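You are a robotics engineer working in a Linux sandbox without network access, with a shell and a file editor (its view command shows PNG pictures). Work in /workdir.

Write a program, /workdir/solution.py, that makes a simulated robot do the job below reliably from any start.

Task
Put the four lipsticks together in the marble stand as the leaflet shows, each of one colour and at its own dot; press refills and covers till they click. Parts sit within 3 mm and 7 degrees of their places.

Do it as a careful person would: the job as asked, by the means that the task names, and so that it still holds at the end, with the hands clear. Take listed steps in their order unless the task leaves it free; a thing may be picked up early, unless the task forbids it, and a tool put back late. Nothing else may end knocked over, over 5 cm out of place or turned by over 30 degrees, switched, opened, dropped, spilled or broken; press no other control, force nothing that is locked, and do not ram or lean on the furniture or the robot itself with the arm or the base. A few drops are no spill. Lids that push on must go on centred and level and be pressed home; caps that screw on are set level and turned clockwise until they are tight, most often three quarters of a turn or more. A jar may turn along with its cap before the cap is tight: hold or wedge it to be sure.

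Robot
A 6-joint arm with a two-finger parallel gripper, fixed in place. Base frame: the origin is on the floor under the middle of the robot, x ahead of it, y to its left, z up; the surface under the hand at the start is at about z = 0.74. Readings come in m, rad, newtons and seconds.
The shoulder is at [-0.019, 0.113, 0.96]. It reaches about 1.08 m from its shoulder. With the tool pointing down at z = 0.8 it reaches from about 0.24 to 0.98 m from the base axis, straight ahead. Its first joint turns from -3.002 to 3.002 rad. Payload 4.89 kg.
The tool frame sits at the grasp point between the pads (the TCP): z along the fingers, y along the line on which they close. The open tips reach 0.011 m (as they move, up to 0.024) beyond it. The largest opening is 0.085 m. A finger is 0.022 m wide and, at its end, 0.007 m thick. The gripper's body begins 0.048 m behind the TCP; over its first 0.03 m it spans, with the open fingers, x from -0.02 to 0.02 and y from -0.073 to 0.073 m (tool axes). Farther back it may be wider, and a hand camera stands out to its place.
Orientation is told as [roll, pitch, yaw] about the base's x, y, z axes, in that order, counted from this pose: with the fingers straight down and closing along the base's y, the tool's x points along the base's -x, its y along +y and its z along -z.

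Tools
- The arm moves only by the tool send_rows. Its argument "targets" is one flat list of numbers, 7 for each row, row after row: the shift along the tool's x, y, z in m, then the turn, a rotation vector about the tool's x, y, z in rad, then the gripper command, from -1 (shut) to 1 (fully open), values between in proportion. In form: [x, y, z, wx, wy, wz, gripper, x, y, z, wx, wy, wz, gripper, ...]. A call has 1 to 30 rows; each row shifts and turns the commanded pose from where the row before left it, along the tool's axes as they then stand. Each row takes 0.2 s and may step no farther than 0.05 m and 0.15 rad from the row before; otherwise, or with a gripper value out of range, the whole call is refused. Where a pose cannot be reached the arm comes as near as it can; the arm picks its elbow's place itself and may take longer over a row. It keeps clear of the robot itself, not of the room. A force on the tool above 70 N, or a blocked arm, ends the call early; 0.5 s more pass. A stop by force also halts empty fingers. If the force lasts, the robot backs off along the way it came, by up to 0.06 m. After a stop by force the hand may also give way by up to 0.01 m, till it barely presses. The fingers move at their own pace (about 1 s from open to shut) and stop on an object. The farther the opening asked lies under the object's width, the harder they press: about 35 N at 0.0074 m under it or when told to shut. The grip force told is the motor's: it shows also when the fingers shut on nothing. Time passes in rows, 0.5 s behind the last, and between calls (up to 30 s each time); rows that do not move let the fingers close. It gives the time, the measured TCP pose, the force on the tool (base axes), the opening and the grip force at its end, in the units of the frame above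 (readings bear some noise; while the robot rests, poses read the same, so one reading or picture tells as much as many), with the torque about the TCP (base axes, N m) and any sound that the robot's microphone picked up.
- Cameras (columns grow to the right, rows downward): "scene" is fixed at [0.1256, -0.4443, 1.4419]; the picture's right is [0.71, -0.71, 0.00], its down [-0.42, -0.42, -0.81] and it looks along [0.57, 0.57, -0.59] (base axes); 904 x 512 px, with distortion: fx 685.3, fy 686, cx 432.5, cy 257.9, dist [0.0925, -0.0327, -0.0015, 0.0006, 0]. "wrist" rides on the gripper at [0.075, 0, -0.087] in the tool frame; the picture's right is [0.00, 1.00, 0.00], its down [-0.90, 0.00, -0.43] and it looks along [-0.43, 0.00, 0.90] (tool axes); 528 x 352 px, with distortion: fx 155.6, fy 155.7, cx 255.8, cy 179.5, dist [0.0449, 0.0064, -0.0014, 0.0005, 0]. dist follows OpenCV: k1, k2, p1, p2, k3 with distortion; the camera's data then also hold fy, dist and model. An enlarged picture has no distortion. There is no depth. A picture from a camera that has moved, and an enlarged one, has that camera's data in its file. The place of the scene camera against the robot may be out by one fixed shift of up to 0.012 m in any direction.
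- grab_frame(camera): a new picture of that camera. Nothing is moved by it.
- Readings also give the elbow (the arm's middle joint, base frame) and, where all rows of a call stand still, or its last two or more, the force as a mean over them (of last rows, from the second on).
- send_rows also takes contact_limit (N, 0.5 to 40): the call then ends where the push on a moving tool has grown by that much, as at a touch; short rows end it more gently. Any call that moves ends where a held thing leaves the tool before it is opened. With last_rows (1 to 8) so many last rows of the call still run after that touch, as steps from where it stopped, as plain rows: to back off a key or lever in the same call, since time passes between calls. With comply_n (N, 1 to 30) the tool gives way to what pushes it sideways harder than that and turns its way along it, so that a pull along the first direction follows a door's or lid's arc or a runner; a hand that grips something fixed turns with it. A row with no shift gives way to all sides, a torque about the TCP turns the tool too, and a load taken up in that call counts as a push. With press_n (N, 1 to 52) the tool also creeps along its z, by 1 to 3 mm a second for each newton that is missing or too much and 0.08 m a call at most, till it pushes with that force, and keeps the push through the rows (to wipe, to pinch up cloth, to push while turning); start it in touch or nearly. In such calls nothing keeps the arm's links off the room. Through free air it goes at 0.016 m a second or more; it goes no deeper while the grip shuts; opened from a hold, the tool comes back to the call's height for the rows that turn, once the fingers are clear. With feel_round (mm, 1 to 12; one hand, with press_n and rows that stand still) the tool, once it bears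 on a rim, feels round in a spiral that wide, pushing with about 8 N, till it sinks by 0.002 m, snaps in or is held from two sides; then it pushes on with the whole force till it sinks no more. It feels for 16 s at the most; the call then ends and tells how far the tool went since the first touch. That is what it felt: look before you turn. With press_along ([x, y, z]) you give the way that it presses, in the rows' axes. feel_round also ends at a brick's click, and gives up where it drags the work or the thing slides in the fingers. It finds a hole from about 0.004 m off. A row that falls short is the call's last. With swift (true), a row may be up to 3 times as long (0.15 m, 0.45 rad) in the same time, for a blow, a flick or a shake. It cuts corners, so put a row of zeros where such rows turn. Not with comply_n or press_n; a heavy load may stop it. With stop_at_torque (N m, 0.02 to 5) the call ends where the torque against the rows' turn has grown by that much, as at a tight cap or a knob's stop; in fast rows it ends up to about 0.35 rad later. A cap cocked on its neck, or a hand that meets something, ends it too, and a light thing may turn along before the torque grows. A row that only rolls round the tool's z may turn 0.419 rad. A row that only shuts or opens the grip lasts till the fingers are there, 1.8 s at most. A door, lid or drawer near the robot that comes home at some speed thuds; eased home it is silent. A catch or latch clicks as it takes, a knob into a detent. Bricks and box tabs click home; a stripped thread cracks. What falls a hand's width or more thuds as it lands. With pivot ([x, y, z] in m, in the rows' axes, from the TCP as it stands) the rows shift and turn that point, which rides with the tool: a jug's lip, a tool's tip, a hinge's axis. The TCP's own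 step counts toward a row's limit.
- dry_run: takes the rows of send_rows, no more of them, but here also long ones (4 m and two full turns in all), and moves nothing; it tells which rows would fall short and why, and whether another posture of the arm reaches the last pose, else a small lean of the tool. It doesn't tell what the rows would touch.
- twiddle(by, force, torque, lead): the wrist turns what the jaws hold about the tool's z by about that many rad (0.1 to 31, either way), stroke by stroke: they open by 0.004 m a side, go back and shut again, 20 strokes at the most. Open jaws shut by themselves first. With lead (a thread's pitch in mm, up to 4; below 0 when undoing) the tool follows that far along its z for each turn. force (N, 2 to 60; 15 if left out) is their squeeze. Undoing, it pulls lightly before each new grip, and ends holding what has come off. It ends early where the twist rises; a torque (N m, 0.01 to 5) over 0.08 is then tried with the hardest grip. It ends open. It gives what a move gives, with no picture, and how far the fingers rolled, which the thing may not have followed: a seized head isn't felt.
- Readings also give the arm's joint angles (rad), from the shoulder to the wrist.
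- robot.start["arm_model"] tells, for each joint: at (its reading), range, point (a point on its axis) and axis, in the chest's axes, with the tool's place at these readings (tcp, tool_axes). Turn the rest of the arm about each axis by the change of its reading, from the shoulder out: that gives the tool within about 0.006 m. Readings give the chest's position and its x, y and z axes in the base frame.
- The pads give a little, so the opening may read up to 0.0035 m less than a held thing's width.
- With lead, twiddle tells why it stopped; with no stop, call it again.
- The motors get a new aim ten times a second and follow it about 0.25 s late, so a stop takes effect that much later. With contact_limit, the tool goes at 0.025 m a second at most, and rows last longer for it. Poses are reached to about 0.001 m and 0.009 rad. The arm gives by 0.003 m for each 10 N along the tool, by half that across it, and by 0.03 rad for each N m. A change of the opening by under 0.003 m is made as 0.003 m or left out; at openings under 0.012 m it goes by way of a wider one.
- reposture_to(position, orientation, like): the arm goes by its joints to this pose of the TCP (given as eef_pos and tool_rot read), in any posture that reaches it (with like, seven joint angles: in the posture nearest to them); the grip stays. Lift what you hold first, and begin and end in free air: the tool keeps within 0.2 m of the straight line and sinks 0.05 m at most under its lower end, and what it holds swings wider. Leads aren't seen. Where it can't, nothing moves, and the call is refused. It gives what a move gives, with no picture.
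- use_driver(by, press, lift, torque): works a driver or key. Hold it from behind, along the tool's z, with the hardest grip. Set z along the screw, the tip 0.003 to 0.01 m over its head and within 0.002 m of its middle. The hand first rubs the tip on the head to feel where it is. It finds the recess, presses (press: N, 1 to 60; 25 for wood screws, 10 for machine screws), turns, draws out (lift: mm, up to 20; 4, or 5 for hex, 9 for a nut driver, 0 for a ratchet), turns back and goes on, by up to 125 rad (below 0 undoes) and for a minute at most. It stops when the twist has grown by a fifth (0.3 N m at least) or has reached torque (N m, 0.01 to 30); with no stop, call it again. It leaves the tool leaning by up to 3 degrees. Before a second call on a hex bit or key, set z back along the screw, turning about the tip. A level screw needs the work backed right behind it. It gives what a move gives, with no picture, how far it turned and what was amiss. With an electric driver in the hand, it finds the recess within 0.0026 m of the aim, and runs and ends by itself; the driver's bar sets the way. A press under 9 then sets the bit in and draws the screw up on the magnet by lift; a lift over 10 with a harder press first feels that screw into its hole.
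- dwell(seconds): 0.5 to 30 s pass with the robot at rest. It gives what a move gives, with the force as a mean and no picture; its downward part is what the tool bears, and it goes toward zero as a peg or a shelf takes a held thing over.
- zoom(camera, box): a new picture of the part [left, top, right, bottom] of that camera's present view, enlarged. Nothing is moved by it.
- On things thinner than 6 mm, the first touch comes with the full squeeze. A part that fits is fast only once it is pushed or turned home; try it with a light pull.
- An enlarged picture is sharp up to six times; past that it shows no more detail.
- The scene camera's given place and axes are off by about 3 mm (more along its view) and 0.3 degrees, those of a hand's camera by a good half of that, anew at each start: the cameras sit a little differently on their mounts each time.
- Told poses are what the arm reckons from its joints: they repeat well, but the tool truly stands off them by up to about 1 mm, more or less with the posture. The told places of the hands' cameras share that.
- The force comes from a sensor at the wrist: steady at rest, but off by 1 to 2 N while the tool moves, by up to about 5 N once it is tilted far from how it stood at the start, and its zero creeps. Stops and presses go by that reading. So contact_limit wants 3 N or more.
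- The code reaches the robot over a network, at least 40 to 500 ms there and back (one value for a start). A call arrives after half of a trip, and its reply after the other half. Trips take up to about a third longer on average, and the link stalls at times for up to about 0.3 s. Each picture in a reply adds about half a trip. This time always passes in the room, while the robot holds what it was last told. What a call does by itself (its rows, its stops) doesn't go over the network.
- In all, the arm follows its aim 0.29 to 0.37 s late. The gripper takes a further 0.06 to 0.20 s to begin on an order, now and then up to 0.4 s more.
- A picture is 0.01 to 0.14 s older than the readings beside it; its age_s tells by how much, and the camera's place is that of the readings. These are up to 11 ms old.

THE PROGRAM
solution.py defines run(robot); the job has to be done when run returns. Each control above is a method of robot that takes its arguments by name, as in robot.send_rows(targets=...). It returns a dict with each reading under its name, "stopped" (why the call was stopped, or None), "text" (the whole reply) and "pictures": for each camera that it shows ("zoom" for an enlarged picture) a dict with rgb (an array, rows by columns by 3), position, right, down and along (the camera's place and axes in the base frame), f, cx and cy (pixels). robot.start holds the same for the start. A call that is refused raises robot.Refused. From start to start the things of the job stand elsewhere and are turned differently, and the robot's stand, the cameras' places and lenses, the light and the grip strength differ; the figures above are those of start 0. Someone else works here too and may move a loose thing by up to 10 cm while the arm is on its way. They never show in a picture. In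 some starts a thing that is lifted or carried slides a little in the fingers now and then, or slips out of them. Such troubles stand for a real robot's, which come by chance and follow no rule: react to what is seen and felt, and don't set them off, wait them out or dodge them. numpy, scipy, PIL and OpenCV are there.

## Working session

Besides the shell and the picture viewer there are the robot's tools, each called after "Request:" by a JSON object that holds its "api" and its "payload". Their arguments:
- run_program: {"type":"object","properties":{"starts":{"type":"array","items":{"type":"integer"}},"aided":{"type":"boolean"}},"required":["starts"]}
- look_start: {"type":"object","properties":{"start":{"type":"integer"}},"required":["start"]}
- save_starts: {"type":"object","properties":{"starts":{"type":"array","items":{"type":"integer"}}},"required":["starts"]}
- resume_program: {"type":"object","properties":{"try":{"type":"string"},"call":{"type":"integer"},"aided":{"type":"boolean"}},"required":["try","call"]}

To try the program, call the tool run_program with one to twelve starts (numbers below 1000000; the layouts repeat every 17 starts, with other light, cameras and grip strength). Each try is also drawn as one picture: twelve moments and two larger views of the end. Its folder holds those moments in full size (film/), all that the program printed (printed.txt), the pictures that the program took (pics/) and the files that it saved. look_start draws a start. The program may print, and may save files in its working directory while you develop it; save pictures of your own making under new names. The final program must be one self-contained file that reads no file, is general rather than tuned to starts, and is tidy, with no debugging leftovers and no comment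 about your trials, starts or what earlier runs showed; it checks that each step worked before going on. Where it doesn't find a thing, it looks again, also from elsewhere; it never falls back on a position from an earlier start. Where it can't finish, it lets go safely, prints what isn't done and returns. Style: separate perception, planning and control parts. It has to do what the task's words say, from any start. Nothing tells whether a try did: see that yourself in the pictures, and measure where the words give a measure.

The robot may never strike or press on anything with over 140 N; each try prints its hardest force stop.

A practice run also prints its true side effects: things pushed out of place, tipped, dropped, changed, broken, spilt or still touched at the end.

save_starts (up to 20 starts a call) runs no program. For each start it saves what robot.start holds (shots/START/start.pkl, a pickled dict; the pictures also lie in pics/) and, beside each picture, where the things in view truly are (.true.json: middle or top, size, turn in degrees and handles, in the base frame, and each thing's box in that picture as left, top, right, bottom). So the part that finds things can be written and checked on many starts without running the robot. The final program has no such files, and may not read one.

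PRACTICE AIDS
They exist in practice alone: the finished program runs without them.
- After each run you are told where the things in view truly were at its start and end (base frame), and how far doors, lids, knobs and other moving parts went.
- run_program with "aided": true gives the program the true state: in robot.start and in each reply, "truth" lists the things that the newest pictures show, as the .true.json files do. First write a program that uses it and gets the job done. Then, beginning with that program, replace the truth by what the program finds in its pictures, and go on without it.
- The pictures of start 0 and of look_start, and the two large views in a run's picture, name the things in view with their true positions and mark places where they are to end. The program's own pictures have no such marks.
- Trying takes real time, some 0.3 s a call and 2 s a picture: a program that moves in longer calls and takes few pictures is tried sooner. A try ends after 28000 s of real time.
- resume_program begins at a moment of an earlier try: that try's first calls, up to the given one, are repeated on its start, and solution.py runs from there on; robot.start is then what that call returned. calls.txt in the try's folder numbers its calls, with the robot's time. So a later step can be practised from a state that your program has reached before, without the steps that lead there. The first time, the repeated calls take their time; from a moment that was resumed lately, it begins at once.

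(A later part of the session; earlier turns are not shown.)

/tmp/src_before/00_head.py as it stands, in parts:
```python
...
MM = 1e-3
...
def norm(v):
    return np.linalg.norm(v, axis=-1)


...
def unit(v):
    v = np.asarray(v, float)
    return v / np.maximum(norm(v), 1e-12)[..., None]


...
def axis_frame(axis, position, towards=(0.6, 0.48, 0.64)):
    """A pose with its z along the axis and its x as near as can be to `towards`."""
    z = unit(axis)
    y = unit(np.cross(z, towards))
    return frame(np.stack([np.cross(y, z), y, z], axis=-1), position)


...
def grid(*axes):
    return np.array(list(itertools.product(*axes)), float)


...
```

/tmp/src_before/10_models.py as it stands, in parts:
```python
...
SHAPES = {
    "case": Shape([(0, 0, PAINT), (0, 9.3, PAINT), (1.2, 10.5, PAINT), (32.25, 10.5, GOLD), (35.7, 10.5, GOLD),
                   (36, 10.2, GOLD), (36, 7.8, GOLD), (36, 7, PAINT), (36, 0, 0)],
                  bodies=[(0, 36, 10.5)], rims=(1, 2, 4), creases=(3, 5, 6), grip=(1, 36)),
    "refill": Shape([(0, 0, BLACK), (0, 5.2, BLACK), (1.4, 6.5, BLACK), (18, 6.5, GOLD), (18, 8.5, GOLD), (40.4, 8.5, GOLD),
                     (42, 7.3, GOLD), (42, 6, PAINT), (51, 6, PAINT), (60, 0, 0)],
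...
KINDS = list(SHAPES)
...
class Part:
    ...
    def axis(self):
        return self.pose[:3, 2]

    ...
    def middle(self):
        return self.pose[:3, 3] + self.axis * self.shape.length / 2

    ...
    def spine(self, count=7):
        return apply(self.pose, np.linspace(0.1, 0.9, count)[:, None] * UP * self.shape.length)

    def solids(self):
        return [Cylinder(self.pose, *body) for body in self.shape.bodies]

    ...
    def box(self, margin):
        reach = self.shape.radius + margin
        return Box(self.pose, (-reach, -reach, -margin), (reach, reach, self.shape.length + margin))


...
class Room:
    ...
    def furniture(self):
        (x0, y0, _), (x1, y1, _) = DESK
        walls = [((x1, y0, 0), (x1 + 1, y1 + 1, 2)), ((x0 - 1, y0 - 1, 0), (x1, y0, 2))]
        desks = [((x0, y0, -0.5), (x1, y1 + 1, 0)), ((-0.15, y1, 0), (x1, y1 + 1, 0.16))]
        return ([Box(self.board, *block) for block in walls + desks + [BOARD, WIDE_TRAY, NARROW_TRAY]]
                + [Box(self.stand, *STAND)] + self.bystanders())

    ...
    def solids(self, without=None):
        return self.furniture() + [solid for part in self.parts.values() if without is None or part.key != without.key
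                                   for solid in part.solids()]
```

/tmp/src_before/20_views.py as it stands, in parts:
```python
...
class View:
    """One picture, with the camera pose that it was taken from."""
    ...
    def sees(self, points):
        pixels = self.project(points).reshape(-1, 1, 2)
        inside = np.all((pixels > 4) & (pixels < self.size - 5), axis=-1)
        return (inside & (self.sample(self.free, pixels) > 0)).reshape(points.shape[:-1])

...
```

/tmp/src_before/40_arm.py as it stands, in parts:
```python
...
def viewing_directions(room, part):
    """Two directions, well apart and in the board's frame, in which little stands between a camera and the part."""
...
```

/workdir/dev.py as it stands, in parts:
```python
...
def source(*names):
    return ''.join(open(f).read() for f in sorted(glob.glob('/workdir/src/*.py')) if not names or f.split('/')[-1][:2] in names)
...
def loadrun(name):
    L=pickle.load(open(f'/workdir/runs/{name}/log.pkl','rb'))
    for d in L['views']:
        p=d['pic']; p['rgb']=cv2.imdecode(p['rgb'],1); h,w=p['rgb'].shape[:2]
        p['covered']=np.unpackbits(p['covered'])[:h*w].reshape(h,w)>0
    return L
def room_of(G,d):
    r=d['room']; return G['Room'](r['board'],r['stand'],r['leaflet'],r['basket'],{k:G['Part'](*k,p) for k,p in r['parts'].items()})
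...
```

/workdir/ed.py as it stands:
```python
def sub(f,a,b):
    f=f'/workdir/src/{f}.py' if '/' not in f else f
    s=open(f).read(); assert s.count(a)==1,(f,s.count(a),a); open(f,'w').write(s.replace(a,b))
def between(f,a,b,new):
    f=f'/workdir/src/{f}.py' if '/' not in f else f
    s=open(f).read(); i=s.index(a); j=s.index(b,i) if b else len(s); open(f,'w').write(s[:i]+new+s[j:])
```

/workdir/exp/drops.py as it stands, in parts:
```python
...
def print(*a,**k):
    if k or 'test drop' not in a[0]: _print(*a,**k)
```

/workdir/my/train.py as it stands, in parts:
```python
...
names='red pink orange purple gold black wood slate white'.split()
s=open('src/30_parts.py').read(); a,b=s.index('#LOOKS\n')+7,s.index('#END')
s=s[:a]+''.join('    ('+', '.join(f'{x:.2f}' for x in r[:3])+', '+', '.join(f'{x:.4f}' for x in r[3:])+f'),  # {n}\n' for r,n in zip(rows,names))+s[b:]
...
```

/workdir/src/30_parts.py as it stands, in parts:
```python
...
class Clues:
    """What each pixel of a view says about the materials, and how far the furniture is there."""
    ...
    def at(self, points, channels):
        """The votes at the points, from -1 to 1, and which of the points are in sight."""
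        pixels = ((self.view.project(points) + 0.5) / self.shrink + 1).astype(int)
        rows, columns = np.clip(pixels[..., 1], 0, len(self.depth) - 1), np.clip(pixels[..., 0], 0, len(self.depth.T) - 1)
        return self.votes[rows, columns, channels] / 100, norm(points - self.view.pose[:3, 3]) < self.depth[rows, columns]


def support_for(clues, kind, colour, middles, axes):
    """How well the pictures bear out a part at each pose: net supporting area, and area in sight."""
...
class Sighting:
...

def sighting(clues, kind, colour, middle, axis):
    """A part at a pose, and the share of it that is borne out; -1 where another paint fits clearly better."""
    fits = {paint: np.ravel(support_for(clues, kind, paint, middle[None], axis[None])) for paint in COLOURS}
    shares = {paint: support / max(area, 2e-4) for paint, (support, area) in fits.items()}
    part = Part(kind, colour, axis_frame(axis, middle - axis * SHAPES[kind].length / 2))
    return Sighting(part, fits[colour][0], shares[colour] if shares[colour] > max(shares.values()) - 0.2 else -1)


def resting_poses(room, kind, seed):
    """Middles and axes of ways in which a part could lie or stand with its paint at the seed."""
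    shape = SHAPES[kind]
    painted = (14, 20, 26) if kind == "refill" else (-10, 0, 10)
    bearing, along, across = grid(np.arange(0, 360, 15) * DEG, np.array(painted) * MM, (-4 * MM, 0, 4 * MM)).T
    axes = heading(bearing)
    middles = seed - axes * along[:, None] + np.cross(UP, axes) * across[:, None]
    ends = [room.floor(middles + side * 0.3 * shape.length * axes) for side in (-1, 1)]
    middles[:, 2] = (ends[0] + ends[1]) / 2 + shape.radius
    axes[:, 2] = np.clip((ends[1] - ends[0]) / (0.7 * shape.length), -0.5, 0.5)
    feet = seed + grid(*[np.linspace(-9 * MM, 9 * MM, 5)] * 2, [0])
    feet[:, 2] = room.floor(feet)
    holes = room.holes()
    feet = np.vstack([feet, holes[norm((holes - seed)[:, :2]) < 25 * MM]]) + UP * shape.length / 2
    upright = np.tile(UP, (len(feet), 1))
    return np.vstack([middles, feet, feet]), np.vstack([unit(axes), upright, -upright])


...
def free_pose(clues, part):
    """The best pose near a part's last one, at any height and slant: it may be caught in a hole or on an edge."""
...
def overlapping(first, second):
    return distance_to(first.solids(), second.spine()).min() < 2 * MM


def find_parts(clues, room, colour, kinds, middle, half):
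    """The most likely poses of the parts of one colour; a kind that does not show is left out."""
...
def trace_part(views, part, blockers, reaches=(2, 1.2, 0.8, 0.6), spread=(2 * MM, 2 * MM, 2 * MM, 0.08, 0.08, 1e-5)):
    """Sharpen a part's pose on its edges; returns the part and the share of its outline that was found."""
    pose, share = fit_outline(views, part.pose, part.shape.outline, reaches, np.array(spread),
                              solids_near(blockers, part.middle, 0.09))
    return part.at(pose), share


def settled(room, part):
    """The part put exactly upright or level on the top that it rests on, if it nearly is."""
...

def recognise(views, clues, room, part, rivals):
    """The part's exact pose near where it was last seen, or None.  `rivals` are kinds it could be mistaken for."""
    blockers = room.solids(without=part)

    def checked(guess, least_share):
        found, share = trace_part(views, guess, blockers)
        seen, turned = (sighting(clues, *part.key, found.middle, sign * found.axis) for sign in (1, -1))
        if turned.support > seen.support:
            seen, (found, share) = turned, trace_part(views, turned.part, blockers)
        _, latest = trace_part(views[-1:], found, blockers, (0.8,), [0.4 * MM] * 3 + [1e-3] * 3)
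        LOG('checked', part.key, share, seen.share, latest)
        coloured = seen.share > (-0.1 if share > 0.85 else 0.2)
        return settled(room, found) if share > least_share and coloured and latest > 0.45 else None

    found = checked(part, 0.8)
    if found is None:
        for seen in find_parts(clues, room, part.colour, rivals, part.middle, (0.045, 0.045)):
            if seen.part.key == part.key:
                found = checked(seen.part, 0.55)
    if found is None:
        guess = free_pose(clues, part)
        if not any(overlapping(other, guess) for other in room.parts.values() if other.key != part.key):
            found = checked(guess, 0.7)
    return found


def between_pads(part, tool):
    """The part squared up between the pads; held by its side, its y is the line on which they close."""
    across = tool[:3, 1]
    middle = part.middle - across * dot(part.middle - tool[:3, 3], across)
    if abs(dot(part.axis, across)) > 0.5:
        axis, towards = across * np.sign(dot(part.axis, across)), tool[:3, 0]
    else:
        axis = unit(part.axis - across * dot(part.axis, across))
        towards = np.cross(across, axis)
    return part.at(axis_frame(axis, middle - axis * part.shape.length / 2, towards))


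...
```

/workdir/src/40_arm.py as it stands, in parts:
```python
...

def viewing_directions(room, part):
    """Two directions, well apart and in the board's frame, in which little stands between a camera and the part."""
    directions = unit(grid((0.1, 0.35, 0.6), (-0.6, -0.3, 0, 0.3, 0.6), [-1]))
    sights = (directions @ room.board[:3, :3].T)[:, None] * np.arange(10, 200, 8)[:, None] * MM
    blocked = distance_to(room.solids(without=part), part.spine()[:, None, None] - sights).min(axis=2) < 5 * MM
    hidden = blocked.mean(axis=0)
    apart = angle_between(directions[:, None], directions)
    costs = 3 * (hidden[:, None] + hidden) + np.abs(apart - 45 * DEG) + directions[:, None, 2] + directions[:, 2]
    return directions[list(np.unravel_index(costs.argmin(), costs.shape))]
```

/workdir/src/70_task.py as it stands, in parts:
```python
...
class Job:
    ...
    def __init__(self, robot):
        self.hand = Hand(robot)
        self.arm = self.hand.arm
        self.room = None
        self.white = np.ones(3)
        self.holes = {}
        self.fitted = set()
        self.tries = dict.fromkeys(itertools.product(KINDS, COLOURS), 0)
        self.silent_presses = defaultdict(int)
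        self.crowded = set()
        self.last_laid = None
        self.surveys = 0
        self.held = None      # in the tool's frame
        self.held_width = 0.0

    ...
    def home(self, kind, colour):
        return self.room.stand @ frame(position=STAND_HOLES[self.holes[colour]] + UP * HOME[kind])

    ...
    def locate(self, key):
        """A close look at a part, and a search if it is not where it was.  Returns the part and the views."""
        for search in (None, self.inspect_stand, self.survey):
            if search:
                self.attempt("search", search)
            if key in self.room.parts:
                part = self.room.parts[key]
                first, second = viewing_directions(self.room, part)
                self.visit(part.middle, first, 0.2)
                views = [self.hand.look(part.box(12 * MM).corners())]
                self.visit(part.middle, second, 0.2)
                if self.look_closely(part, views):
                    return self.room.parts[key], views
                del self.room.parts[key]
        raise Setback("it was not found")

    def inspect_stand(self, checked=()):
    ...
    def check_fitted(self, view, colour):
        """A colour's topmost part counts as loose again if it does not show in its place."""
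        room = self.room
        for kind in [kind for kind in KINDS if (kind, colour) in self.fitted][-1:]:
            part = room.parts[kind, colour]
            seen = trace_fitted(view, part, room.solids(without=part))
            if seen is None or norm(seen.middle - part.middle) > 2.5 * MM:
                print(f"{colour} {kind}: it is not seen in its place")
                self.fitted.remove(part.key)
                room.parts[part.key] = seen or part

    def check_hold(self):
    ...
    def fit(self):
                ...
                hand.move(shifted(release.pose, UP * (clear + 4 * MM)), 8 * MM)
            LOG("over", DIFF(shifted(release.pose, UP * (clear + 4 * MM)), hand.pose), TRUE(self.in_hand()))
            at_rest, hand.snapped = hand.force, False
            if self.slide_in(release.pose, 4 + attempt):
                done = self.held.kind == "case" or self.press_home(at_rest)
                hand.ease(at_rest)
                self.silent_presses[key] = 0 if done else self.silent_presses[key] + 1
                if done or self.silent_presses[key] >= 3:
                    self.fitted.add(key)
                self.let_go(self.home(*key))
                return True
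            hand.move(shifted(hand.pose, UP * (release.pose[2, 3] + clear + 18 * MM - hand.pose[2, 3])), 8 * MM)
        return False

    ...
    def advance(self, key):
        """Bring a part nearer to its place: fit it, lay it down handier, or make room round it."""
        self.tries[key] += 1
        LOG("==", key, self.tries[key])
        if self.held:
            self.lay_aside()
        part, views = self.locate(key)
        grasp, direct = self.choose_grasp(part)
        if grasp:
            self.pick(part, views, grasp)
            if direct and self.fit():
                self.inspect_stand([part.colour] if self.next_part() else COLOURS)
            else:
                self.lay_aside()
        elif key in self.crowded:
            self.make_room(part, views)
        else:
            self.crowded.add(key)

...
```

```bash
cd /workdir; cat > /tmp/e7.py <<'EOF'
from ed import *
between('30_parts','def sighting(','def resting_poses','''def sighting(clues, kind, colour, middle, axis):
    (support,), (area,) = support_for(clues, kind, colour, middle[None], axis[None])
    pose = axis_frame(axis, middle - axis * SHAPES[kind].length / 2)
    return Sighting(Part(kind, colour, pose), support, support / max(area, 2e-4))


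''')
between('30_parts','def recognise(','def between_pads','''def recognise(views, clues, room, part, rivals):
    """The part's exact pose near where it was last seen, or None.  `rivals` are kinds it could be mistaken for."""
    blockers, others = room.solids(without=part), [other for other in room.parts.values() if other.key != part.key]

    def checked(guess, least_share):
        found, share = trace_part(views, guess, blockers)
        seen, turned = (sighting(clues, *part.key, found.middle, sign * found.axis) for sign in (1, -1))
        if turned.support > seen.support:
            seen, (found, share) = turned, trace_part(views, turned.part, blockers)
        _, latest = trace_part(views[-1:], found, blockers, (0.8,), [0.4 * MM] * 3 + [1e-3] * 3)
        LOG('checked', part.key, share, seen.share, latest)
        gone = latest < 0.45 and views[-1].sees(found.spine()).mean() > 0.3
        mistaken = any(sighting(clues, *other.key, found.middle, found.axis).support > seen.support
                       for other in others if other.kind == part.kind and overlapping(other, found))
        coloured = seen.share > (-0.15 if share > 0.78 else 0.15)
        return settled(room, found) if share > least_share and coloured and not gone and not mistaken else None

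    found = checked(part, 0.8)
    if found is None:
        for seen in find_parts(clues, room, part.colour, rivals, part.middle, (0.045, 0.045)):
            if seen.part.key == part.key:
                found = checked(seen.part, 0.55)
    if found is None:
        guess = free_pose(clues, part)
        if not any(overlapping(other, guess) for other in others):
            found = checked(guess, 0.7)
    return found


''')
sub('40_arm','''def viewing_directions(room, part):
    """Two directions, well apart and in the board's frame, in which little stands between a camera and the part."""
    directions = unit(grid((0.1, 0.35, 0.6), (-0.6, -0.3, 0, 0.3, 0.6), [-1]))
''','''def viewing_directions(room, part, variant):
    """Two directions, well apart and in the board's frame, in which little stands between a camera and the part."""
    offset = ((0, 0, 0), (0.3, 0.15, 0), (0.15, -0.15, 0))[variant % 3]
    directions = unit(grid((0.1, 0.35, 0.6), (-0.6, -0.3, 0, 0.3, 0.6), [-1]) + offset)
''')
sub('70_task','viewing_directions(self.room, part)','viewing_directions(self.room, part, self.misses[key])')
sub('70_task','''                del self.room.parts[key]
        raise''','''                del self.room.parts[key]
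                self.misses[key] += 1
        raise''')
sub('70_task','''        self.silent_presses = defaultdict(int)
''','''        self.misses = defaultdict(int)
        self.silent_presses = defaultdict(int)
''')
EOF
./py /tmp/e7.py
cat > my/t_rec2.py <<'EOF'
from dev import *
LG=[]
def LOG(*a): LG.append([round(x,2) for x in a[2:]])
exec(source('00','10','20','30'))
# replays every close look; prints those whose outcome differs from the run's
for r in sys.argv[1:]:
    L=loadrun(r); log=open(f'runs/{r}/log.txt').read().split('\n')
    ok={int(l[1:].split()[0]) for l in log if '] look ' in l}; cnt=0
    for n in sorted({d['n'] for d in L['views'] if d['tag']=='pick'}):
        ds=[d for d in L['views'] if d['tag']=='pick' and d['n']==n]
        if len(ds)==1: ds=[d for d in L['views'] if d['tag']=='pick' and d['n']<=n][-3:]
        d=ds[-1]; room=room_of(globals(),d); part=Part(*d['key'],d['pose']); V=[View(x['pic']) for x in ds]
        masked=[k for k in d['fitted'] if norm((room.parts[k].middle-part.middle)[:2])>8*MM]
        clues=[Clues(v,L['white'],room.furniture()+[room.parts[k].box(4*MM) for k in masked],2) for v in V]
        LG.clear(); f=recognise(V,clues,room,part,[k for k in KINDS if (k,part.colour) not in d['fitted']]); cnt+=1
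        if bool(f)!=(n in ok): print(r,n,part.key,len(V),'now',bool(f),np.round(LG[-1],2),flush=True)
    print(r,cnt,'looks')
EOF
(./py my/t_rec2.py 026_start238 026_start242 025_start229 023_start10{0,1,2,3} > /tmp/a.txt 2>&1 & ./py my/t_rec2.py 023_start10{4,5,6,7,8,9} 023_start11{2,3} > /tmp/b.txt 2>&1; wait); cat /tmp/a.txt /tmp/b.txt | awk '{k=$1 $3 $4 $7; if (++c[k]<=2) print}'
```

```text
026_start238 194 ('case', 'red') 2 now True [0.83 0.09 0.82]
026_start238 306 ('case', 'red') 2 now True [0.89 0.03 0.82]
026_start238 38 looks
026_start242 718 ('refill', 'red') 3 now True [0.96 0.73 0.  ]
026_start242 730 ('refill', 'red') 3 now True [0.96 0.72 0.  ]
026_start242 69 looks
025_start229 762 ('refill', 'purple') 2 now True [0.87 0.83 0.81]
025_start229 871 ('refill', 'purple') 2 now True [0.84 0.83 0.8 ]
025_start229 1111 ('refill', 'orange') 3 now False [0.62 0.47 0.97]
025_start229 2229 ('refill', 'purple') 2 now False [0.9  0.51 0.86]
025_start229 2263 ('refill', 'purple') 2 now False [0.89 0.48 0.88]
025_start229 108 looks
023_start100 30 looks
023_start101 32 looks
023_start102 36 looks
023_start103 48 looks
023_start104 33 looks
023_start105 33 looks
023_start106 28 looks
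023_start107 34 looks
023_start108 36 looks
023_start109 28 looks
023_start112 34 looks
023_start113 38 looks
```

```bash
cd /workdir; for k in case refill cover; do echo $k; cat runs/02[3-6]_*/log.txt | grep "height $k" | awk '$NF>0.55{print $NF, $(NF-1)}' | sort -n | awk '{a[NR]=$0; h=$2<0?-$2:$2; if(h>m && h<4)m=h} END{print NR, a[1],"|",a[2],"|",a[3],"|",a[5],"|",a[10],"|",a[20],"|",a[int(NR/2)], "maxh",m}'; done; cat runs/02[356]_*/printed.txt | grep -c "not seen in its place"
```

```text
case
714 0.63 -0.33 | 0.63 -0.33 | 0.72 -0.80 | 0.74 -0.0955 | 0.78 -0.51 | 0.82 -0.42 | 0.92 -0.41 maxh 1.01
refill
484 0.78 -0.29 | 0.79 -0.63 | 0.80 -0.14 | 0.80 -0.33 | 0.82 -0.30 | 0.84 0.48 | 0.93 0.15 maxh 0.77
cover
305 0.74 -0.52 | 0.76 0.35 | 0.76 0.40 | 0.77 -0.47 | 0.80 0.0148 | 0.84 -0.0745 | 0.90 0.56 maxh 1.04
0
```

```bash
cd /workdir; cat > /tmp/e8.py <<'EOF'
from ed import *
sub('70_task','''        self.fitted = set()
''','''        self.fitted = set()
        self.once_fitted = set()
''')
sub('70_task','''                self.fitted.remove(part.key)
''','''                self.fitted.remove(part.key)
                self.once_fitted.add(part.key)
''')
sub('70_task','''        part, views = self.locate(key)
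        grasp, direct''','''        part, views = self.locate(key)
        if key in self.once_fitted:
            self.once_fitted.remove(key)
            if norm(part.middle - part.at(self.home(*key)).middle) < 2.5 * MM:
                return self.fitted.add(key)
        grasp, direct''')
sub('70_task','''                return self.fitted.add(key)
''','''                self.fitted.add(key)
                return
''')
sub('70_task','self.once_fitted = set()','self.doubted = set()      # fitted, but then not seen in place')
import re
s=open('/workdir/src/70_task.py').read().replace('once_fitted','doubted'); open('/workdir/src/70_task.py','w').write(s)
EOF
./py /tmp/e8.py; python3 build.py; grep -n '.\{121,\}' src/*.py | grep -v "LOG(\|KEEP("
```

```text
2030 lines; longest 129 ; over 120: 21
src/10_models.py:107:    "refill": Shape([(0, 0, BLACK), (0, 5.2, BLACK), (1.4, 6.5, BLACK), (18, 6.5, GOLD), (18, 8.5, GOLD), (40.4, 8.5, GOLD),
src/10_models.py:255:        for pose, (low, high) in ((self.board, BOARD), (self.board, WIDE_TRAY), (self.board, NARROW_TRAY), (self.stand, STAND)):
src/30_parts.py:78:        rays = np.float32(unit(np.dstack([(pixels - view.centre) / view.focal, np.ones(coarse[::-1])])) @ view.pose[:3, :3].T)
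src/30_parts.py:88:        rows, columns = np.clip(pixels[..., 1], 0, len(self.depth) - 1), np.clip(pixels[..., 0], 0, len(self.depth.T) - 1)
src/30_parts.py:89:        return self.votes[rows, columns, channels] / 100, norm(points - self.view.pose[:3, 3]) < self.depth[rows, columns]
src/30_parts.py:158:    agreement = cv2.GaussianBlur((total / (views + 0.7)).reshape(len(xs), len(ys), -1), (0, 0), 0.7).reshape(total.shape)
src/30_parts.py:210:        if support > best_support and not any(overlapping(a.part, b.part) for a, b in itertools.combinations(choice, 2)):
src/40_arm.py:93:        return np.minimum(arm.clearance(path, opening, solids), distance_to(solids, apply_each(path, points)).min(axis=1))
src/40_arm.py:108:        for leave, arrive in sorted(itertools.product(detours, detours), key=lambda pair: np.sum(pair @ np.array([1, 1, 0.1]))):
src/40_arm.py:148:        room = np.minimum(arm.clearance(batch, FULL_OPENING, solids), distance_to(solids, apply_each(batch, tips)).min(axis=1))
src/50_grasp.py:68:    costs = 3 * np.maximum(1 - contact / (17 * MM), 0) + 3 * np.maximum(1 - depth / (8 * MM), 0) + off_middle / (40 * MM)
src/50_grasp.py:96:    costs[downward] = np.where(reached, np.maximum(0.6 - joints[:, 2], 0) * 2 + np.maximum(np.abs(joints[:, 5]) - 2.5, 0)
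src/50_grasp.py:135:        totals = costs[batch] + [crowding(arm, poses[batch], width, gap, solids, fineness.room) + (gaps[0] - gap) / (5 * MM)
src/50_grasp.py:166:        totals += 1.5 * ((norm((poses - tried)[..., :3, 3]) < 15 * MM) & (norm((poses - tried)[..., :3, :3]).max(axis=-1) < 0.3))
src/50_grasp.py:217:    """The level direction in which a lying part is best rolled, and how far it can go with no more than a given drop."""
src/50_grasp.py:238:    inward, forward = (-inward * np.sign(inward[2]) * np.cos(angle) - way * np.sin(angle) for angle in (lean, lean - np.pi / 2))
src/50_grasp.py:239:    contact = axis_frame(inward, apply(part.pose, UP * part.shape.grip.mean()) - inward * part.shape.radius, flip * forward)
src/70_task.py:65:        board, _ = find_board(scene, frame(position=(0.2, 0, DESK_HEIGHT)), 0.85, np.arange(-180, 180, 5) * DEG, 12 * MM)
src/70_task.py:69:        self.room = room = Room.around(find_board(wide, room.board, 0.04 + farther, np.arange(-4, 4.1, 0.5) * DEG, 3 * MM)[0])
src/70_task.py:95:        """Look over the desk for the parts that are still loose; later times also round its edges, and from other places."""
src/70_task.py:430:        return min(waiting, key=lambda key: (KINDS.index(key[0]), self.tries[key] // 4, key in self.crowded), default=None)
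```

```bash
cd /workdir && ls && wc -l src/*.py solution.py && grep -n '.\{121,\}' src/*.py | grep -v "LOG(\|KEEP(" ; cat build.py
```

```text
__pycache__
build.py
dev.py
ed.py
exp
mk.sh
my
pics
py
runs
sheet.py
shots
solution.py
src
start0
   153 src/00_head.py
   267 src/10_models.py
   231 src/20_views.py
   348 src/30_parts.py
   163 src/40_arm.py
   300 src/50_grasp.py
   113 src/60_hand.py
   478 src/70_task.py
  2029 solution.py
  4082 total
src/10_models.py:107:    "refill": Shape([(0, 0, BLACK), (0, 5.2, BLACK), (1.4, 6.5, BLACK), (18, 6.5, GOLD), (18, 8.5, GOLD), (40.4, 8.5, GOLD),
src/10_models.py:255:        for pose, (low, high) in ((self.board, BOARD), (self.board, WIDE_TRAY), (self.board, NARROW_TRAY), (self.stand, STAND)):
src/30_parts.py:78:        rays = np.float32(unit(np.dstack([(pixels - view.centre) / view.focal, np.ones(coarse[::-1])])) @ view.pose[:3, :3].T)
src/30_parts.py:88:        rows, columns = np.clip(pixels[..., 1], 0, len(self.depth) - 1), np.clip(pixels[..., 0], 0, len(self.depth.T) - 1)
src/30_parts.py:89:        return self.votes[rows, columns, channels] / 100, norm(points - self.view.pose[:3, 3]) < self.depth[rows, columns]
src/30_parts.py:158:    agreement = cv2.GaussianBlur((total / (views + 0.7)).reshape(len(xs), len(ys), -1), (0, 0), 0.7).reshape(total.shape)
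src/30_parts.py:210:        if support > best_support and not any(overlapping(a.part, b.part) for a, b in itertools.combinations(choice, 2)):
src/40_arm.py:93:        return np.minimum(arm.clearance(path, opening, solids), distance_to(solids, apply_each(path, points)).min(axis=1))
src/40_arm.py:108:        for leave, arrive in sorted(itertools.product(detours, detours), key=lambda pair: np.sum(pair @ np.array([1, 1, 0.1]))):
src/40_arm.py:148:        room = np.minimum(arm.clearance(batch, FULL_OPENING, solids), distance_to(solids, apply_each(batch, tips)).min(axis=1))
src/50_grasp.py:68:    costs = 3 * np.maximum(1 - contact / (17 * MM), 0) + 3 * np.maximum(1 - depth / (8 * MM), 0) + off_middle / (40 * MM)
src/50_grasp.py:96:    costs[downward] = np.where(reached, np.maximum(0.6 - joints[:, 2], 0) * 2 + np.maximum(np.abs(joints[:, 5]) - 2.5, 0)
src/50_grasp.py:135:        totals = costs[batch] + [crowding(arm, poses[batch], width, gap, solids, fineness.room) + (gaps[0] - gap) / (5 * MM)
src/50_grasp.py:166:        totals += 1.5 * ((norm((poses - tried)[..., :3, 3]) < 15 * MM) & (norm((poses - tried)[..., :3, :3]).max(axis=-1) < 0.3))
src/50_grasp.py:217:    """The level direction in which a lying part is best rolled, and how far it can go with no more than a given drop."""
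src/50_grasp.py:238:    inward, forward = (-inward * np.sign(inward[2]) * np.cos(angle) - way * np.sin(angle) for angle in (lean, lean - np.pi / 2))
src/50_grasp.py:239:    contact = axis_frame(inward, apply(part.pose, UP * part.shape.grip.mean()) - inward * part.shape.radius, flip * forward)
src/70_task.py:65:        board, _ = find_board(scene, frame(position=(0.2, 0, DESK_HEIGHT)), 0.85, np.arange(-180, 180, 5) * DEG, 12 * MM)
src/70_task.py:69:        self.room = room = Room.around(find_board(wide, room.board, 0.04 + farther, np.arange(-4, 4.1, 0.5) * DEG, 3 * MM)[0])
src/70_task.py:95:        """Look over the desk for the parts that are still loose; later times also round its edges, and from other places."""
src/70_task.py:430:        return min(waiting, key=lambda key: (KINDS.index(key[0]), self.tries[key] // 4, key in self.crowded), default=None)
"""Final build: src/*.py without the logging."""
import glob,re,ast,builtins
text=''.join(open(f).read() for f in sorted(glob.glob('/workdir/src/*.py')))
lines=[l for l in text.split('\n') if not re.match(r'\s*(LOG|KEEP)\(',l) and l.strip() not in('#LOOKS','#END')]
text='\n'.join(lines)
assert not re.search(r'\b(LOG|KEEP|DIFF|TRUE|GRIP|truth|traceback)\b',text)
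tree=ast.parse(text)
open('/workdir/solution.py','w').write(text)
words=re.findall(r'\w+',text)
for n in ast.walk(tree):
    if isinstance(n,(ast.FunctionDef,ast.ClassDef)) and words.count(n.name)<2 and not n.name.startswith('__') and n.name!='run': print('unused def',n.name)
    if isinstance(n,ast.Attribute) and isinstance(n.ctx,ast.Store) and words.count(n.attr)<2: print('unused attr',n.attr)
    if isinstance(n,ast.FunctionDef):
        st={x.id for x in ast.walk(n) if isinstance(x,ast.Name) and isinstance(x.ctx,ast.Store)}|{a.arg for a in n.args.args}
        ld={x.id for x in ast.walk(n) if isinstance(x,ast.Name) and isinstance(x.ctx,ast.Load)}
        for v in st-ld-{'_','self'}: print('unused local',n.name,v)
for n in tree.body:
    if isinstance(n,ast.Assign):
        for x in ast.walk(n):
            if isinstance(x,ast.Name) and isinstance(x.ctx,ast.Store) and words.count(x.id)<2: print('unused const',x.id)
    if isinstance(n,(ast.Import,ast.ImportFrom)):
        for a in n.names:
            if words.count(a.asname or a.name)<2: print('unused import',a.name)
print(len(lines),'lines; longest',max(map(len,lines)),'; over 120:',sum(len(l)>120 for l in lines))
```

```bash
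cd /workdir && cat src/00_head.py src/10_models.py
```

```text
"""Put four lipsticks together in the marble stand: cases, then refills, then covers.

Sections: geometry, models, perception, planning, control, task.
Lengths are in metres.  A pose is a 4 x 4 matrix in the base frame.  A part's own
frame has its origin at the end that goes down in the stand and its z pointing up.
"""
import contextlib
import itertools
from collections import defaultdict
from dataclasses import dataclass, field

import cv2
import numpy as np
from scipy.ndimage import gaussian_filter1d
from scipy.spatial.transform import Rotation

# ======================================================================== geometry

MM = 1e-3
DEG = np.pi / 180
X_AXIS, Y_AXIS, UP = np.eye(3)
TOOL_DOWN = np.diag([-1.0, 1.0, -1.0])


def norm(v):
    return np.linalg.norm(v, axis=-1)


def dot(a, b):
    return np.sum(a * b, axis=-1)


def unit(v):
    v = np.asarray(v, float)
    return v / np.maximum(norm(v), 1e-12)[..., None]


def turn(vector):
    """Rotation matrix of a rotation vector."""
    return Rotation.from_rotvec(vector).as_matrix()


def turn_vector(rotation):
    return Rotation.from_matrix(rotation).as_rotvec()


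def angle_between(a, b):
    return np.arccos(np.clip(dot(unit(a), unit(b)), -1, 1))


def turn_onto(a, b):
    """The smallest rotation that takes direction a to direction b."""
    axis = np.cross(a, b)
    if norm(axis) < 1e-9:
        axis = np.cross(a, [0.6, 0.48, 0.64])
    return turn(unit(axis) * angle_between(a, b))


def heading(angle):
    return np.stack([np.cos(angle), np.sin(angle), np.zeros_like(angle)], axis=-1)


def frame(rotation=np.eye(3), position=(0, 0, 0)):
    rotation, position = np.asarray(rotation), np.asarray(position)
    pose = np.zeros(np.broadcast_shapes(rotation.shape[:-2], position.shape[:-1]) + (4, 4))
    pose[..., :3, :3], pose[..., :3, 3], pose[..., 3, 3] = rotation, position, 1
    return pose


def axis_frame(axis, position, towards=(0.6, 0.48, 0.64)):
    """A pose with its z along the axis and its x as near as can be to `towards`."""
    z = unit(axis)
    y = unit(np.cross(z, towards))
    return frame(np.stack([np.cross(y, z), y, z], axis=-1), position)


def invert(pose):
    back = np.swapaxes(pose[..., :3, :3], -1, -2)
    return frame(back, -(back @ pose[..., :3, 3:])[..., 0])


def apply(pose, points):
    return np.asarray(points) @ pose[:3, :3].T + pose[:3, 3]


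def apply_each(poses, points):
    """Every pose applied to every point: (poses, points, 3)."""
    return points @ np.swapaxes(poses[:, :3, :3], 1, 2) + poses[:, None, :3, 3]


def shifted(pose, shift):
    return frame(pose[..., :3, :3], pose[..., :3, 3] + shift)


def twisted(pose, twist):
    """The pose after a small shift and turn along its own axes."""
    return pose @ frame(turn(twist[3:]), twist[:3])


def grid(*axes):
    return np.array(list(itertools.product(*axes)), float)


class Box:
    """A box between two corners, given in the axes of a pose."""

    def __init__(self, pose, low, high):
        low, high = np.asarray(low, float), np.asarray(high, float)
        self.pose = pose @ frame(position=(low + high) / 2)
        self.half = (high - low) / 2

    def distance(self, points):
        out = np.abs((points - self.pose[:3, 3]) @ self.pose[:3, :3]) - self.half
        return norm(np.maximum(out, 0)) + np.minimum(out.max(axis=-1), 0)

    def corners(self):
        return apply(self.pose, grid(*[(-h, h) for h in self.half]))

    def entry(self, origin, rays):
        """How far each ray from the origin goes before it meets the box."""
        start, rays = apply(invert(self.pose), origin), rays @ self.pose[:3, :3] + 1e-9
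        first, second = (-self.half - start) / rays, (self.half - start) / rays
        near, far = np.minimum(first, second).max(axis=-1), np.maximum(first, second).min(axis=-1)
        return np.where((near < far) & (near > 0), near, np.inf)


class Cylinder:
    """A cylinder round the z axis of a pose."""

    def __init__(self, pose, low, high, radius):
        self.pose = pose @ frame(position=UP * (low + high) / 2)
        self.half, self.radius = (high - low) / 2, radius

    def distance(self, points):
        local = (points - self.pose[:3, 3]) @ self.pose[:3, :3]
        side, end = norm(local[..., :2]) - self.radius, np.abs(local[..., 2]) - self.half
        return np.hypot(np.maximum(side, 0), np.maximum(end, 0)) + np.minimum(np.maximum(side, end), 0)

    def corners(self):
        rim = self.radius * heading(np.arange(0, 360, 15) * DEG)
        return apply(self.pose, np.vstack([rim - UP * self.half, rim + UP * self.half]))


def distance_to(solids, points):
    """Signed distance from each point to the nearest solid."""
    nearest = np.full(points.shape[:-1], 1.0)
    for solid in solids:
        np.minimum(nearest, solid.distance(points), out=nearest)
    return nearest


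def solids_near(solids, point, reach):
    return [solid for solid in solids if solid.distance(point) < reach]


# ========================================================================== models
# Shapes only.  Where things are is measured in every run.

def circle_outline(centre, radius, count=32):
    """Points and tangents of a level circle."""
    angles = np.linspace(0, 2 * np.pi, count, endpoint=False)
    return centre + radius * heading(angles), heading(angles + np.pi / 2)


def line_outline(start, end, count=12):
    start, end = np.asarray(start, float), np.asarray(end, float)
    return np.linspace(start, end, count + 2)[1:-1], np.tile(unit(end - start), (count, 1))


def polygon_outline(corners, count=12):
    return joined(line_outline(a, b, count) for a, b in zip(corners, np.roll(corners, -1, axis=0)))


def top_outline(block):
    (x0, y0, _), (x1, y1, z) = block
    return polygon_outline(np.array([(x0, y0, z), (x1, y0, z), (x1, y1, z), (x0, y1, z)]))


def joined(outlines):
    return tuple(np.vstack(column) for column in zip(*outlines))


# The board's frame: origin on the table under its middle, x towards the leaflet.
BOARD = np.array([(-90, -350, 0), (90, 350, 8)]) * MM
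WIDE_TRAY = np.array([(-67, 123, 0), (67, 335, 19.8)]) * MM
NARROW_TRAY = np.array([(-22, -335, 0), (22, -123, 19.8)]) * MM
TRAY_HOLES = [(np.array([x, side * (148 + 54 * k), 19.8]) * MM, radius * MM)
              for x, side, radius in ((-45, 1, 11.5), (45, 1, 7.3), (0, -1, 11.5)) for k in range(4)]
TRAY_HOLE_FLOOR = 11 * MM
BOARD_OUTLINE = joined([top_outline(WIDE_TRAY), top_outline(NARROW_TRAY)]
                       + [circle_outline(*hole) for hole in TRAY_HOLES])
DESK = np.array([(-430, -655, -40), (360, 660, 0)]) * MM      # walls rise at its +x and -y edges
DESK_HEIGHT = 0.74

STAND = np.array([(-36, -97, 8), (30, 97, 34)]) * MM
STAND_HOLES = np.array([(6, y, 34) for y in (-72, -24, 24, 72)]) * MM
STAND_HOLE_DEPTH = 16 * MM
STAND_DOTS = np.array([(-21, y, 34) for y in (-72, -24, 24, 72)]) * MM
STAND_OUTLINE = joined([top_outline(STAND)] + [circle_outline(c, 11 * MM) for c in STAND_HOLES]
                       + [circle_outline(c, 7.2 * MM) for c in STAND_DOTS])

COLOURS = ("red", "pink", "orange", "purple")
PAINT, GOLD, BLACK = range(3)


class Shape:
    """A turned part.  Its profile runs from the middle of the lower end to that of the upper one,
    as rows of height, radius and the material that follows."""

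    def __init__(self, profile, bodies, rims, creases, grip):
        profile = np.array(profile, float)
        self.corners, self.materials = profile[:, :2] * MM, profile[:-1, 2].astype(int)
        self.bodies = np.array(bodies) * MM
        self.length, self.radius = self.bodies[:, 1:].max(axis=0)
        rise, flare = unit(np.diff(self.corners, axis=0)).T
        self.normals = np.column_stack([rise, -flare])
        self.rims, self.creases, self.grip = rims, creases, np.array(grip) * MM
        broad = np.nonzero(norm(np.diff(self.corners, axis=0)) > 1.9 * MM)[0]
        self.skin = [np.concatenate(column) for column in zip(*map(self.band_samples, broad))]

    def band_samples(self, band):
        """Points, normals scaled by area, and materials on the part of a band that can face along x."""
        first, last = self.corners[band:band + 2]
        outward, upward = self.normals[band]
        rings = int(np.ceil(norm(last - first) / (4.5 * MM)))
        angles = np.arcsin(np.linspace(-0.8, 0.8, 5)) if abs(upward) < 0.3 else np.arange(0, 360, 45) * DEG
        shares = 0.4 / np.cos(angles) if abs(upward) < 0.3 else np.full(8, 45 * DEG)
        heights, radii = (first + (last - first) * (np.arange(rings)[:, None] + 0.5) / rings).T[..., None, None]
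        areas = radii * shares[:, None] * norm(last - first) / rings
        points, normals = radii * heading(angles) + heights * UP, areas * (outward * heading(angles) + upward * UP)
        return points.reshape(-1, 3), normals.reshape(-1, 3), np.full(rings * len(angles), self.materials[band])

    def outline(self, eye):
        """Points and tangents of the edges that show from a place in the part's frame."""
        bearing, lines = np.arctan2(eye[1], eye[0]), []
        for (low, radius), (high, other) in zip(self.corners, self.corners[1:]):
            if radius == other and high - low > 8 * MM and norm(eye[:2]) > 2 * radius:
                for side in (1, -1):
                    foot = radius * heading(bearing + side * np.arccos(radius / norm(eye[:2])))
                    lines.append(line_outline(foot + UP * low, foot + UP * high, int((high - low) / (1.5 * MM))))
        for corner in self.rims + self.creases:
            height, radius = self.corners[corner]
            points, tangents = circle_outline(UP * height, radius, 40)
            sight = unit(eye - points)
            facing = np.column_stack([dot(sight[:, :2], points[:, :2]) / radius, sight[:, 2]])
            facing = facing @ self.normals[corner - 1:corner + 1].T
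            shown = (facing.max(axis=1) > 0.1) & ((corner in self.creases) | (facing.min(axis=1) < 0))
            lines.append((points[shown], tangents[shown]))
        points, tangents = joined(lines)
        sights = points[:, None] + unit(eye - points)[:, None] * np.arange(2, 50, 2)[:, None] * MM
        girth = np.interp(sights[..., 2], *self.corners.T, left=0, right=0)
        shown = (norm(sights[..., :2]) > girth - 0.3 * MM).all(axis=1)
        return points[shown], tangents[shown]


SHAPES = {
    "case": Shape([(0, 0, PAINT), (0, 9.3, PAINT), (1.2, 10.5, PAINT), (32.25, 10.5, GOLD), (35.7, 10.5, GOLD),
                   (36, 10.2, GOLD), (36, 7.8, GOLD), (36, 7, PAINT), (36, 0, 0)],
                  bodies=[(0, 36, 10.5)], rims=(1, 2, 4), creases=(3, 5, 6), grip=(1, 36)),
    "refill": Shape([(0, 0, BLACK), (0, 5.2, BLACK), (1.4, 6.5, BLACK), (18, 6.5, GOLD), (18, 8.5, GOLD), (40.4, 8.5, GOLD),
                     (42, 7.3, GOLD), (42, 6, PAINT), (51, 6, PAINT), (60, 0, 0)],
                    bodies=[(0, 18, 6.5), (18, 42, 8.5), (42, 60, 6)], rims=(1, 2, 5), creases=(4, 6), grip=(18, 40.5)),
    "cover": Shape([(0, 0, PAINT), (0, 10.25, PAINT), (0.45, 10.6, GOLD), (3.05, 10.6, PAINT), (3.15, 10.5, PAINT),
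                    (47, 10.5, PAINT), (48, 9.5, PAINT), (48, 0, 0)],
                   bodies=[(0, 48, 10.5)], rims=(1, 5), creases=(2, 3, 6), grip=(0, 47)),
}
KINDS = list(SHAPES)
# The height of a part's lower end over the stand's top when it is home; how far above that it meets
# the rim that guides it; and how far above that it is clear of all that takes it.
HOME = {"case": -STAND_HOLE_DEPTH, "refill": 18 * MM - STAND_HOLE_DEPTH, "cover": 36 * MM - STAND_HOLE_DEPTH}
RIM = {"case": STAND_HOLE_DEPTH, "refill": 18 * MM, "cover": 24 * MM}
CLEAR = {"case": STAND_HOLE_DEPTH, "refill": 18 * MM, "cover": 42 * MM}


@dataclass
class Part:
    kind: str
    colour: str
    pose: np.ndarray

    @property
    def key(self):
        return self.kind, self.colour

    @property
    def shape(self):
        return SHAPES[self.kind]

    @property
    def axis(self):
        return self.pose[:3, 2]

    @property
    def middle(self):
        return self.pose[:3, 3] + self.axis * self.shape.length / 2

    def at(self, pose):
        return Part(self.kind, self.colour, pose)

    def spine(self, count=7):
        return apply(self.pose, np.linspace(0.1, 0.9, count)[:, None] * UP * self.shape.length)

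    def solids(self):
        return [Cylinder(self.pose, *body) for body in self.shape.bodies]

    def corners(self):
        return np.vstack([solid.corners() for solid in self.solids()])

    def box(self, margin):
        reach = self.shape.radius + margin
        return Box(self.pose, (-reach, -reach, -margin), (reach, reach, self.shape.length + margin))


# The arm: link lengths and joint ranges, from the shoulder out.
UPPER_ARM, FOREARM, WRIST_OFFSET, WRIST_LINK, HAND_LENGTH = 0.425, 0.392, 0.134, 0.100, 0.242
JOINT_LOW = np.array([-2.9, -1.5, 0.22, -0.9, 0.45, -2.93])
JOINT_HIGH = np.array([2.9, 1.9, 2.7, 4.5, 2.7, 2.93])
FULL_OPENING = 85 * MM
PAD_HALF_WIDTH, PAD_THICKNESS, PAD_LENGTH = 11 * MM, 7 * MM, 37.5 * MM


def tip_reach(opening):
    """How far the finger tips stand beyond the TCP; they swing forward as they close."""
    sideways = 37.5 * MM - (FULL_OPENING - opening) / 2
    return np.sqrt((57 * MM) ** 2 - sideways ** 2) - 32.5 * MM


def finger_blocks(opening):
    """Corner pairs, in the tool frame, of the boxes that make up both fingers."""
    inner, tip = opening / 2, tip_reach(opening)
    blocks = np.array([[(-11, 0, -37.5), (11, 7, 0)],
                       [(-7.5, 7, -40), (7.5, 14, -6.5)],
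                       [(-14, 2, -50), (14, 15, -38)],
                       [(-14, 15, -60), (14, 34, -44)]]) * MM + (0, inner, tip)
    mirrored = blocks * (1, -1, 1)
    mirrored[:, :, 1] = mirrored[:, ::-1, 1]
    return np.vstack([blocks, mirrored])


def hand_boxes(tool, opening):
    """The fingers and the palm, a little enlarged, as they block the hand camera's view."""
    palm = np.array([(-19, -74, -99), (19, 74, -39)]) * MM
    return [Box(tool, low - MM, high + MM) for low, high in (*finger_blocks(opening), palm)]


def hand_balls(opening):
    """Centres and radii, in the tool frame, of balls that cover the hand behind the fingers."""
    knuckle = np.array([0, opening / 2 + 26 * MM, tip_reach(opening) - 52 * MM])
    elbow = np.array([0, 60 * MM + opening / 15, -70 * MM - opening / 6])
    links = np.linspace(knuckle, elbow, 5)[1:]
    balls = [(*centre * (1, side, 1), 15 * MM) for centre in links for side in (1, -1)]
    palm = [(0, y, z, 21) for y in (-24, 0, 24) for z in (-52, -72, -90)]
    barrel = [(x, y, z, 22) for x, y in ((20, 0), (-20, 0), (0, 20), (0, -20)) for z in (-118, -140)]
    flange = [(0, 0, z, 42) for z in (-165, -200, -240, -265)]
    camera = [(x, y, z, 14) for x, z in ((74, -99), (86, -94), (88, -108), (58, -112)) for y in (-7, 7)]
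    side_box = [(-45, y, z, 14) for y in (-8, 8) for z in (-93, -112)]
    balls = np.vstack([balls, np.array(palm + barrel + flange + camera + side_box) * MM])
    return balls[:, :3], balls[:, 3]


def surface_points(low, high, step):
    """Points spread over the faces of a box."""
    counts = np.maximum(np.ceil((high - low) / step).astype(int) + 1, 2)
    points = grid(*[np.linspace(a, b, n) for a, b, n in zip(low, high, counts)])
    return points[(np.isclose(points, low) | np.isclose(points, high)).any(axis=1)]


# The leaflet leans back from the middle of its lower edge; the basket stands round its middle.
LEAFLET_SHEET = frame(turn(Y_AXIS * 30 * DEG), UP * 3 * MM)
LEAFLET = np.array([(-0.5, -211, -6), (60, 211, 300)]) * MM
LEAFLET_OUTLINE = polygon_outline(apply(LEAFLET_SHEET, np.array(
    [(0, -210, 3), (0, 210, 3), (0, 210, 297), (0, -210, 297)]) * MM), 24)
BASKET = np.array([(-158, -99.5, 0), (158, 99.5, 81)]) * MM
BASKET_LOAD = np.array([(-140, -75, 0), (140, 105, 140)]) * MM
BASKET_OUTLINE = joined(line_outline(np.array(start) * MM, np.array(end) * MM, 24) for start, end in (
    ((-120, -100, 80), (120, -100, 80)), ((-120, -96.5, 0), (120, -96.5, 0)),
    ((-158, -70, 80), (-158, 60, 80)), ((158, -70, 80), (158, 60, 80))))


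@dataclass
class Room:
    """What is known of the work place."""
    board: np.ndarray
    stand: np.ndarray
    leaflet: np.ndarray
    basket: np.ndarray
    parts: dict = field(default_factory=dict)
    grasps_tried: dict = field(default_factory=lambda: defaultdict(list))

    @classmethod
    def around(cls, board):
        """A first guess, to start looking from: the leaflet behind the board and the basket beyond its end."""
        return cls(board, board.copy(), board @ frame(position=X_AXIS * 0.15), board @ frame(position=Y_AXIS * 0.55))

    def furniture(self):
        (x0, y0, _), (x1, y1, _) = DESK
        walls = [((x1, y0, 0), (x1 + 1, y1 + 1, 2)), ((x0 - 1, y0 - 1, 0), (x1, y0, 2))]
        desks = [((x0, y0, -0.5), (x1, y1 + 1, 0)), ((-0.15, y1, 0), (x1, y1 + 1, 0.16))]
        return ([Box(self.board, *block) for block in walls + desks + [BOARD, WIDE_TRAY, NARROW_TRAY]]
                + [Box(self.stand, *STAND)] + self.bystanders())

    def bystanders(self):
        return [Box(self.leaflet @ LEAFLET_SHEET, *LEAFLET), Box(self.basket, *BASKET), Box(self.basket, *BASKET_LOAD)]

    def floor(self, points):
        """Height of the level top under each point."""
        height = np.full(points.shape[:-1], self.board[2, 3])
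        for pose, (low, high) in ((self.board, BOARD), (self.board, WIDE_TRAY), (self.board, NARROW_TRAY), (self.stand, STAND)):
            local = apply(invert(pose), points)[..., :2]
            height[np.all((local > low[:2]) & (local < high[:2]), axis=-1)] = pose[2, 3] + high[2]
        return height

    def holes(self):
        """Middles of the floors of the holes in the trays and in the stand."""
        trays = np.array([centre * (1, 1, 0) + UP * TRAY_HOLE_FLOOR for centre, _ in TRAY_HOLES])
        return np.vstack([apply(self.board, trays), apply(self.stand, STAND_HOLES - UP * STAND_HOLE_DEPTH)])

    def solids(self, without=None):
        return self.furniture() + [solid for part in self.parts.values() if without is None or part.key != without.key
                                   for solid in part.solids()]
```

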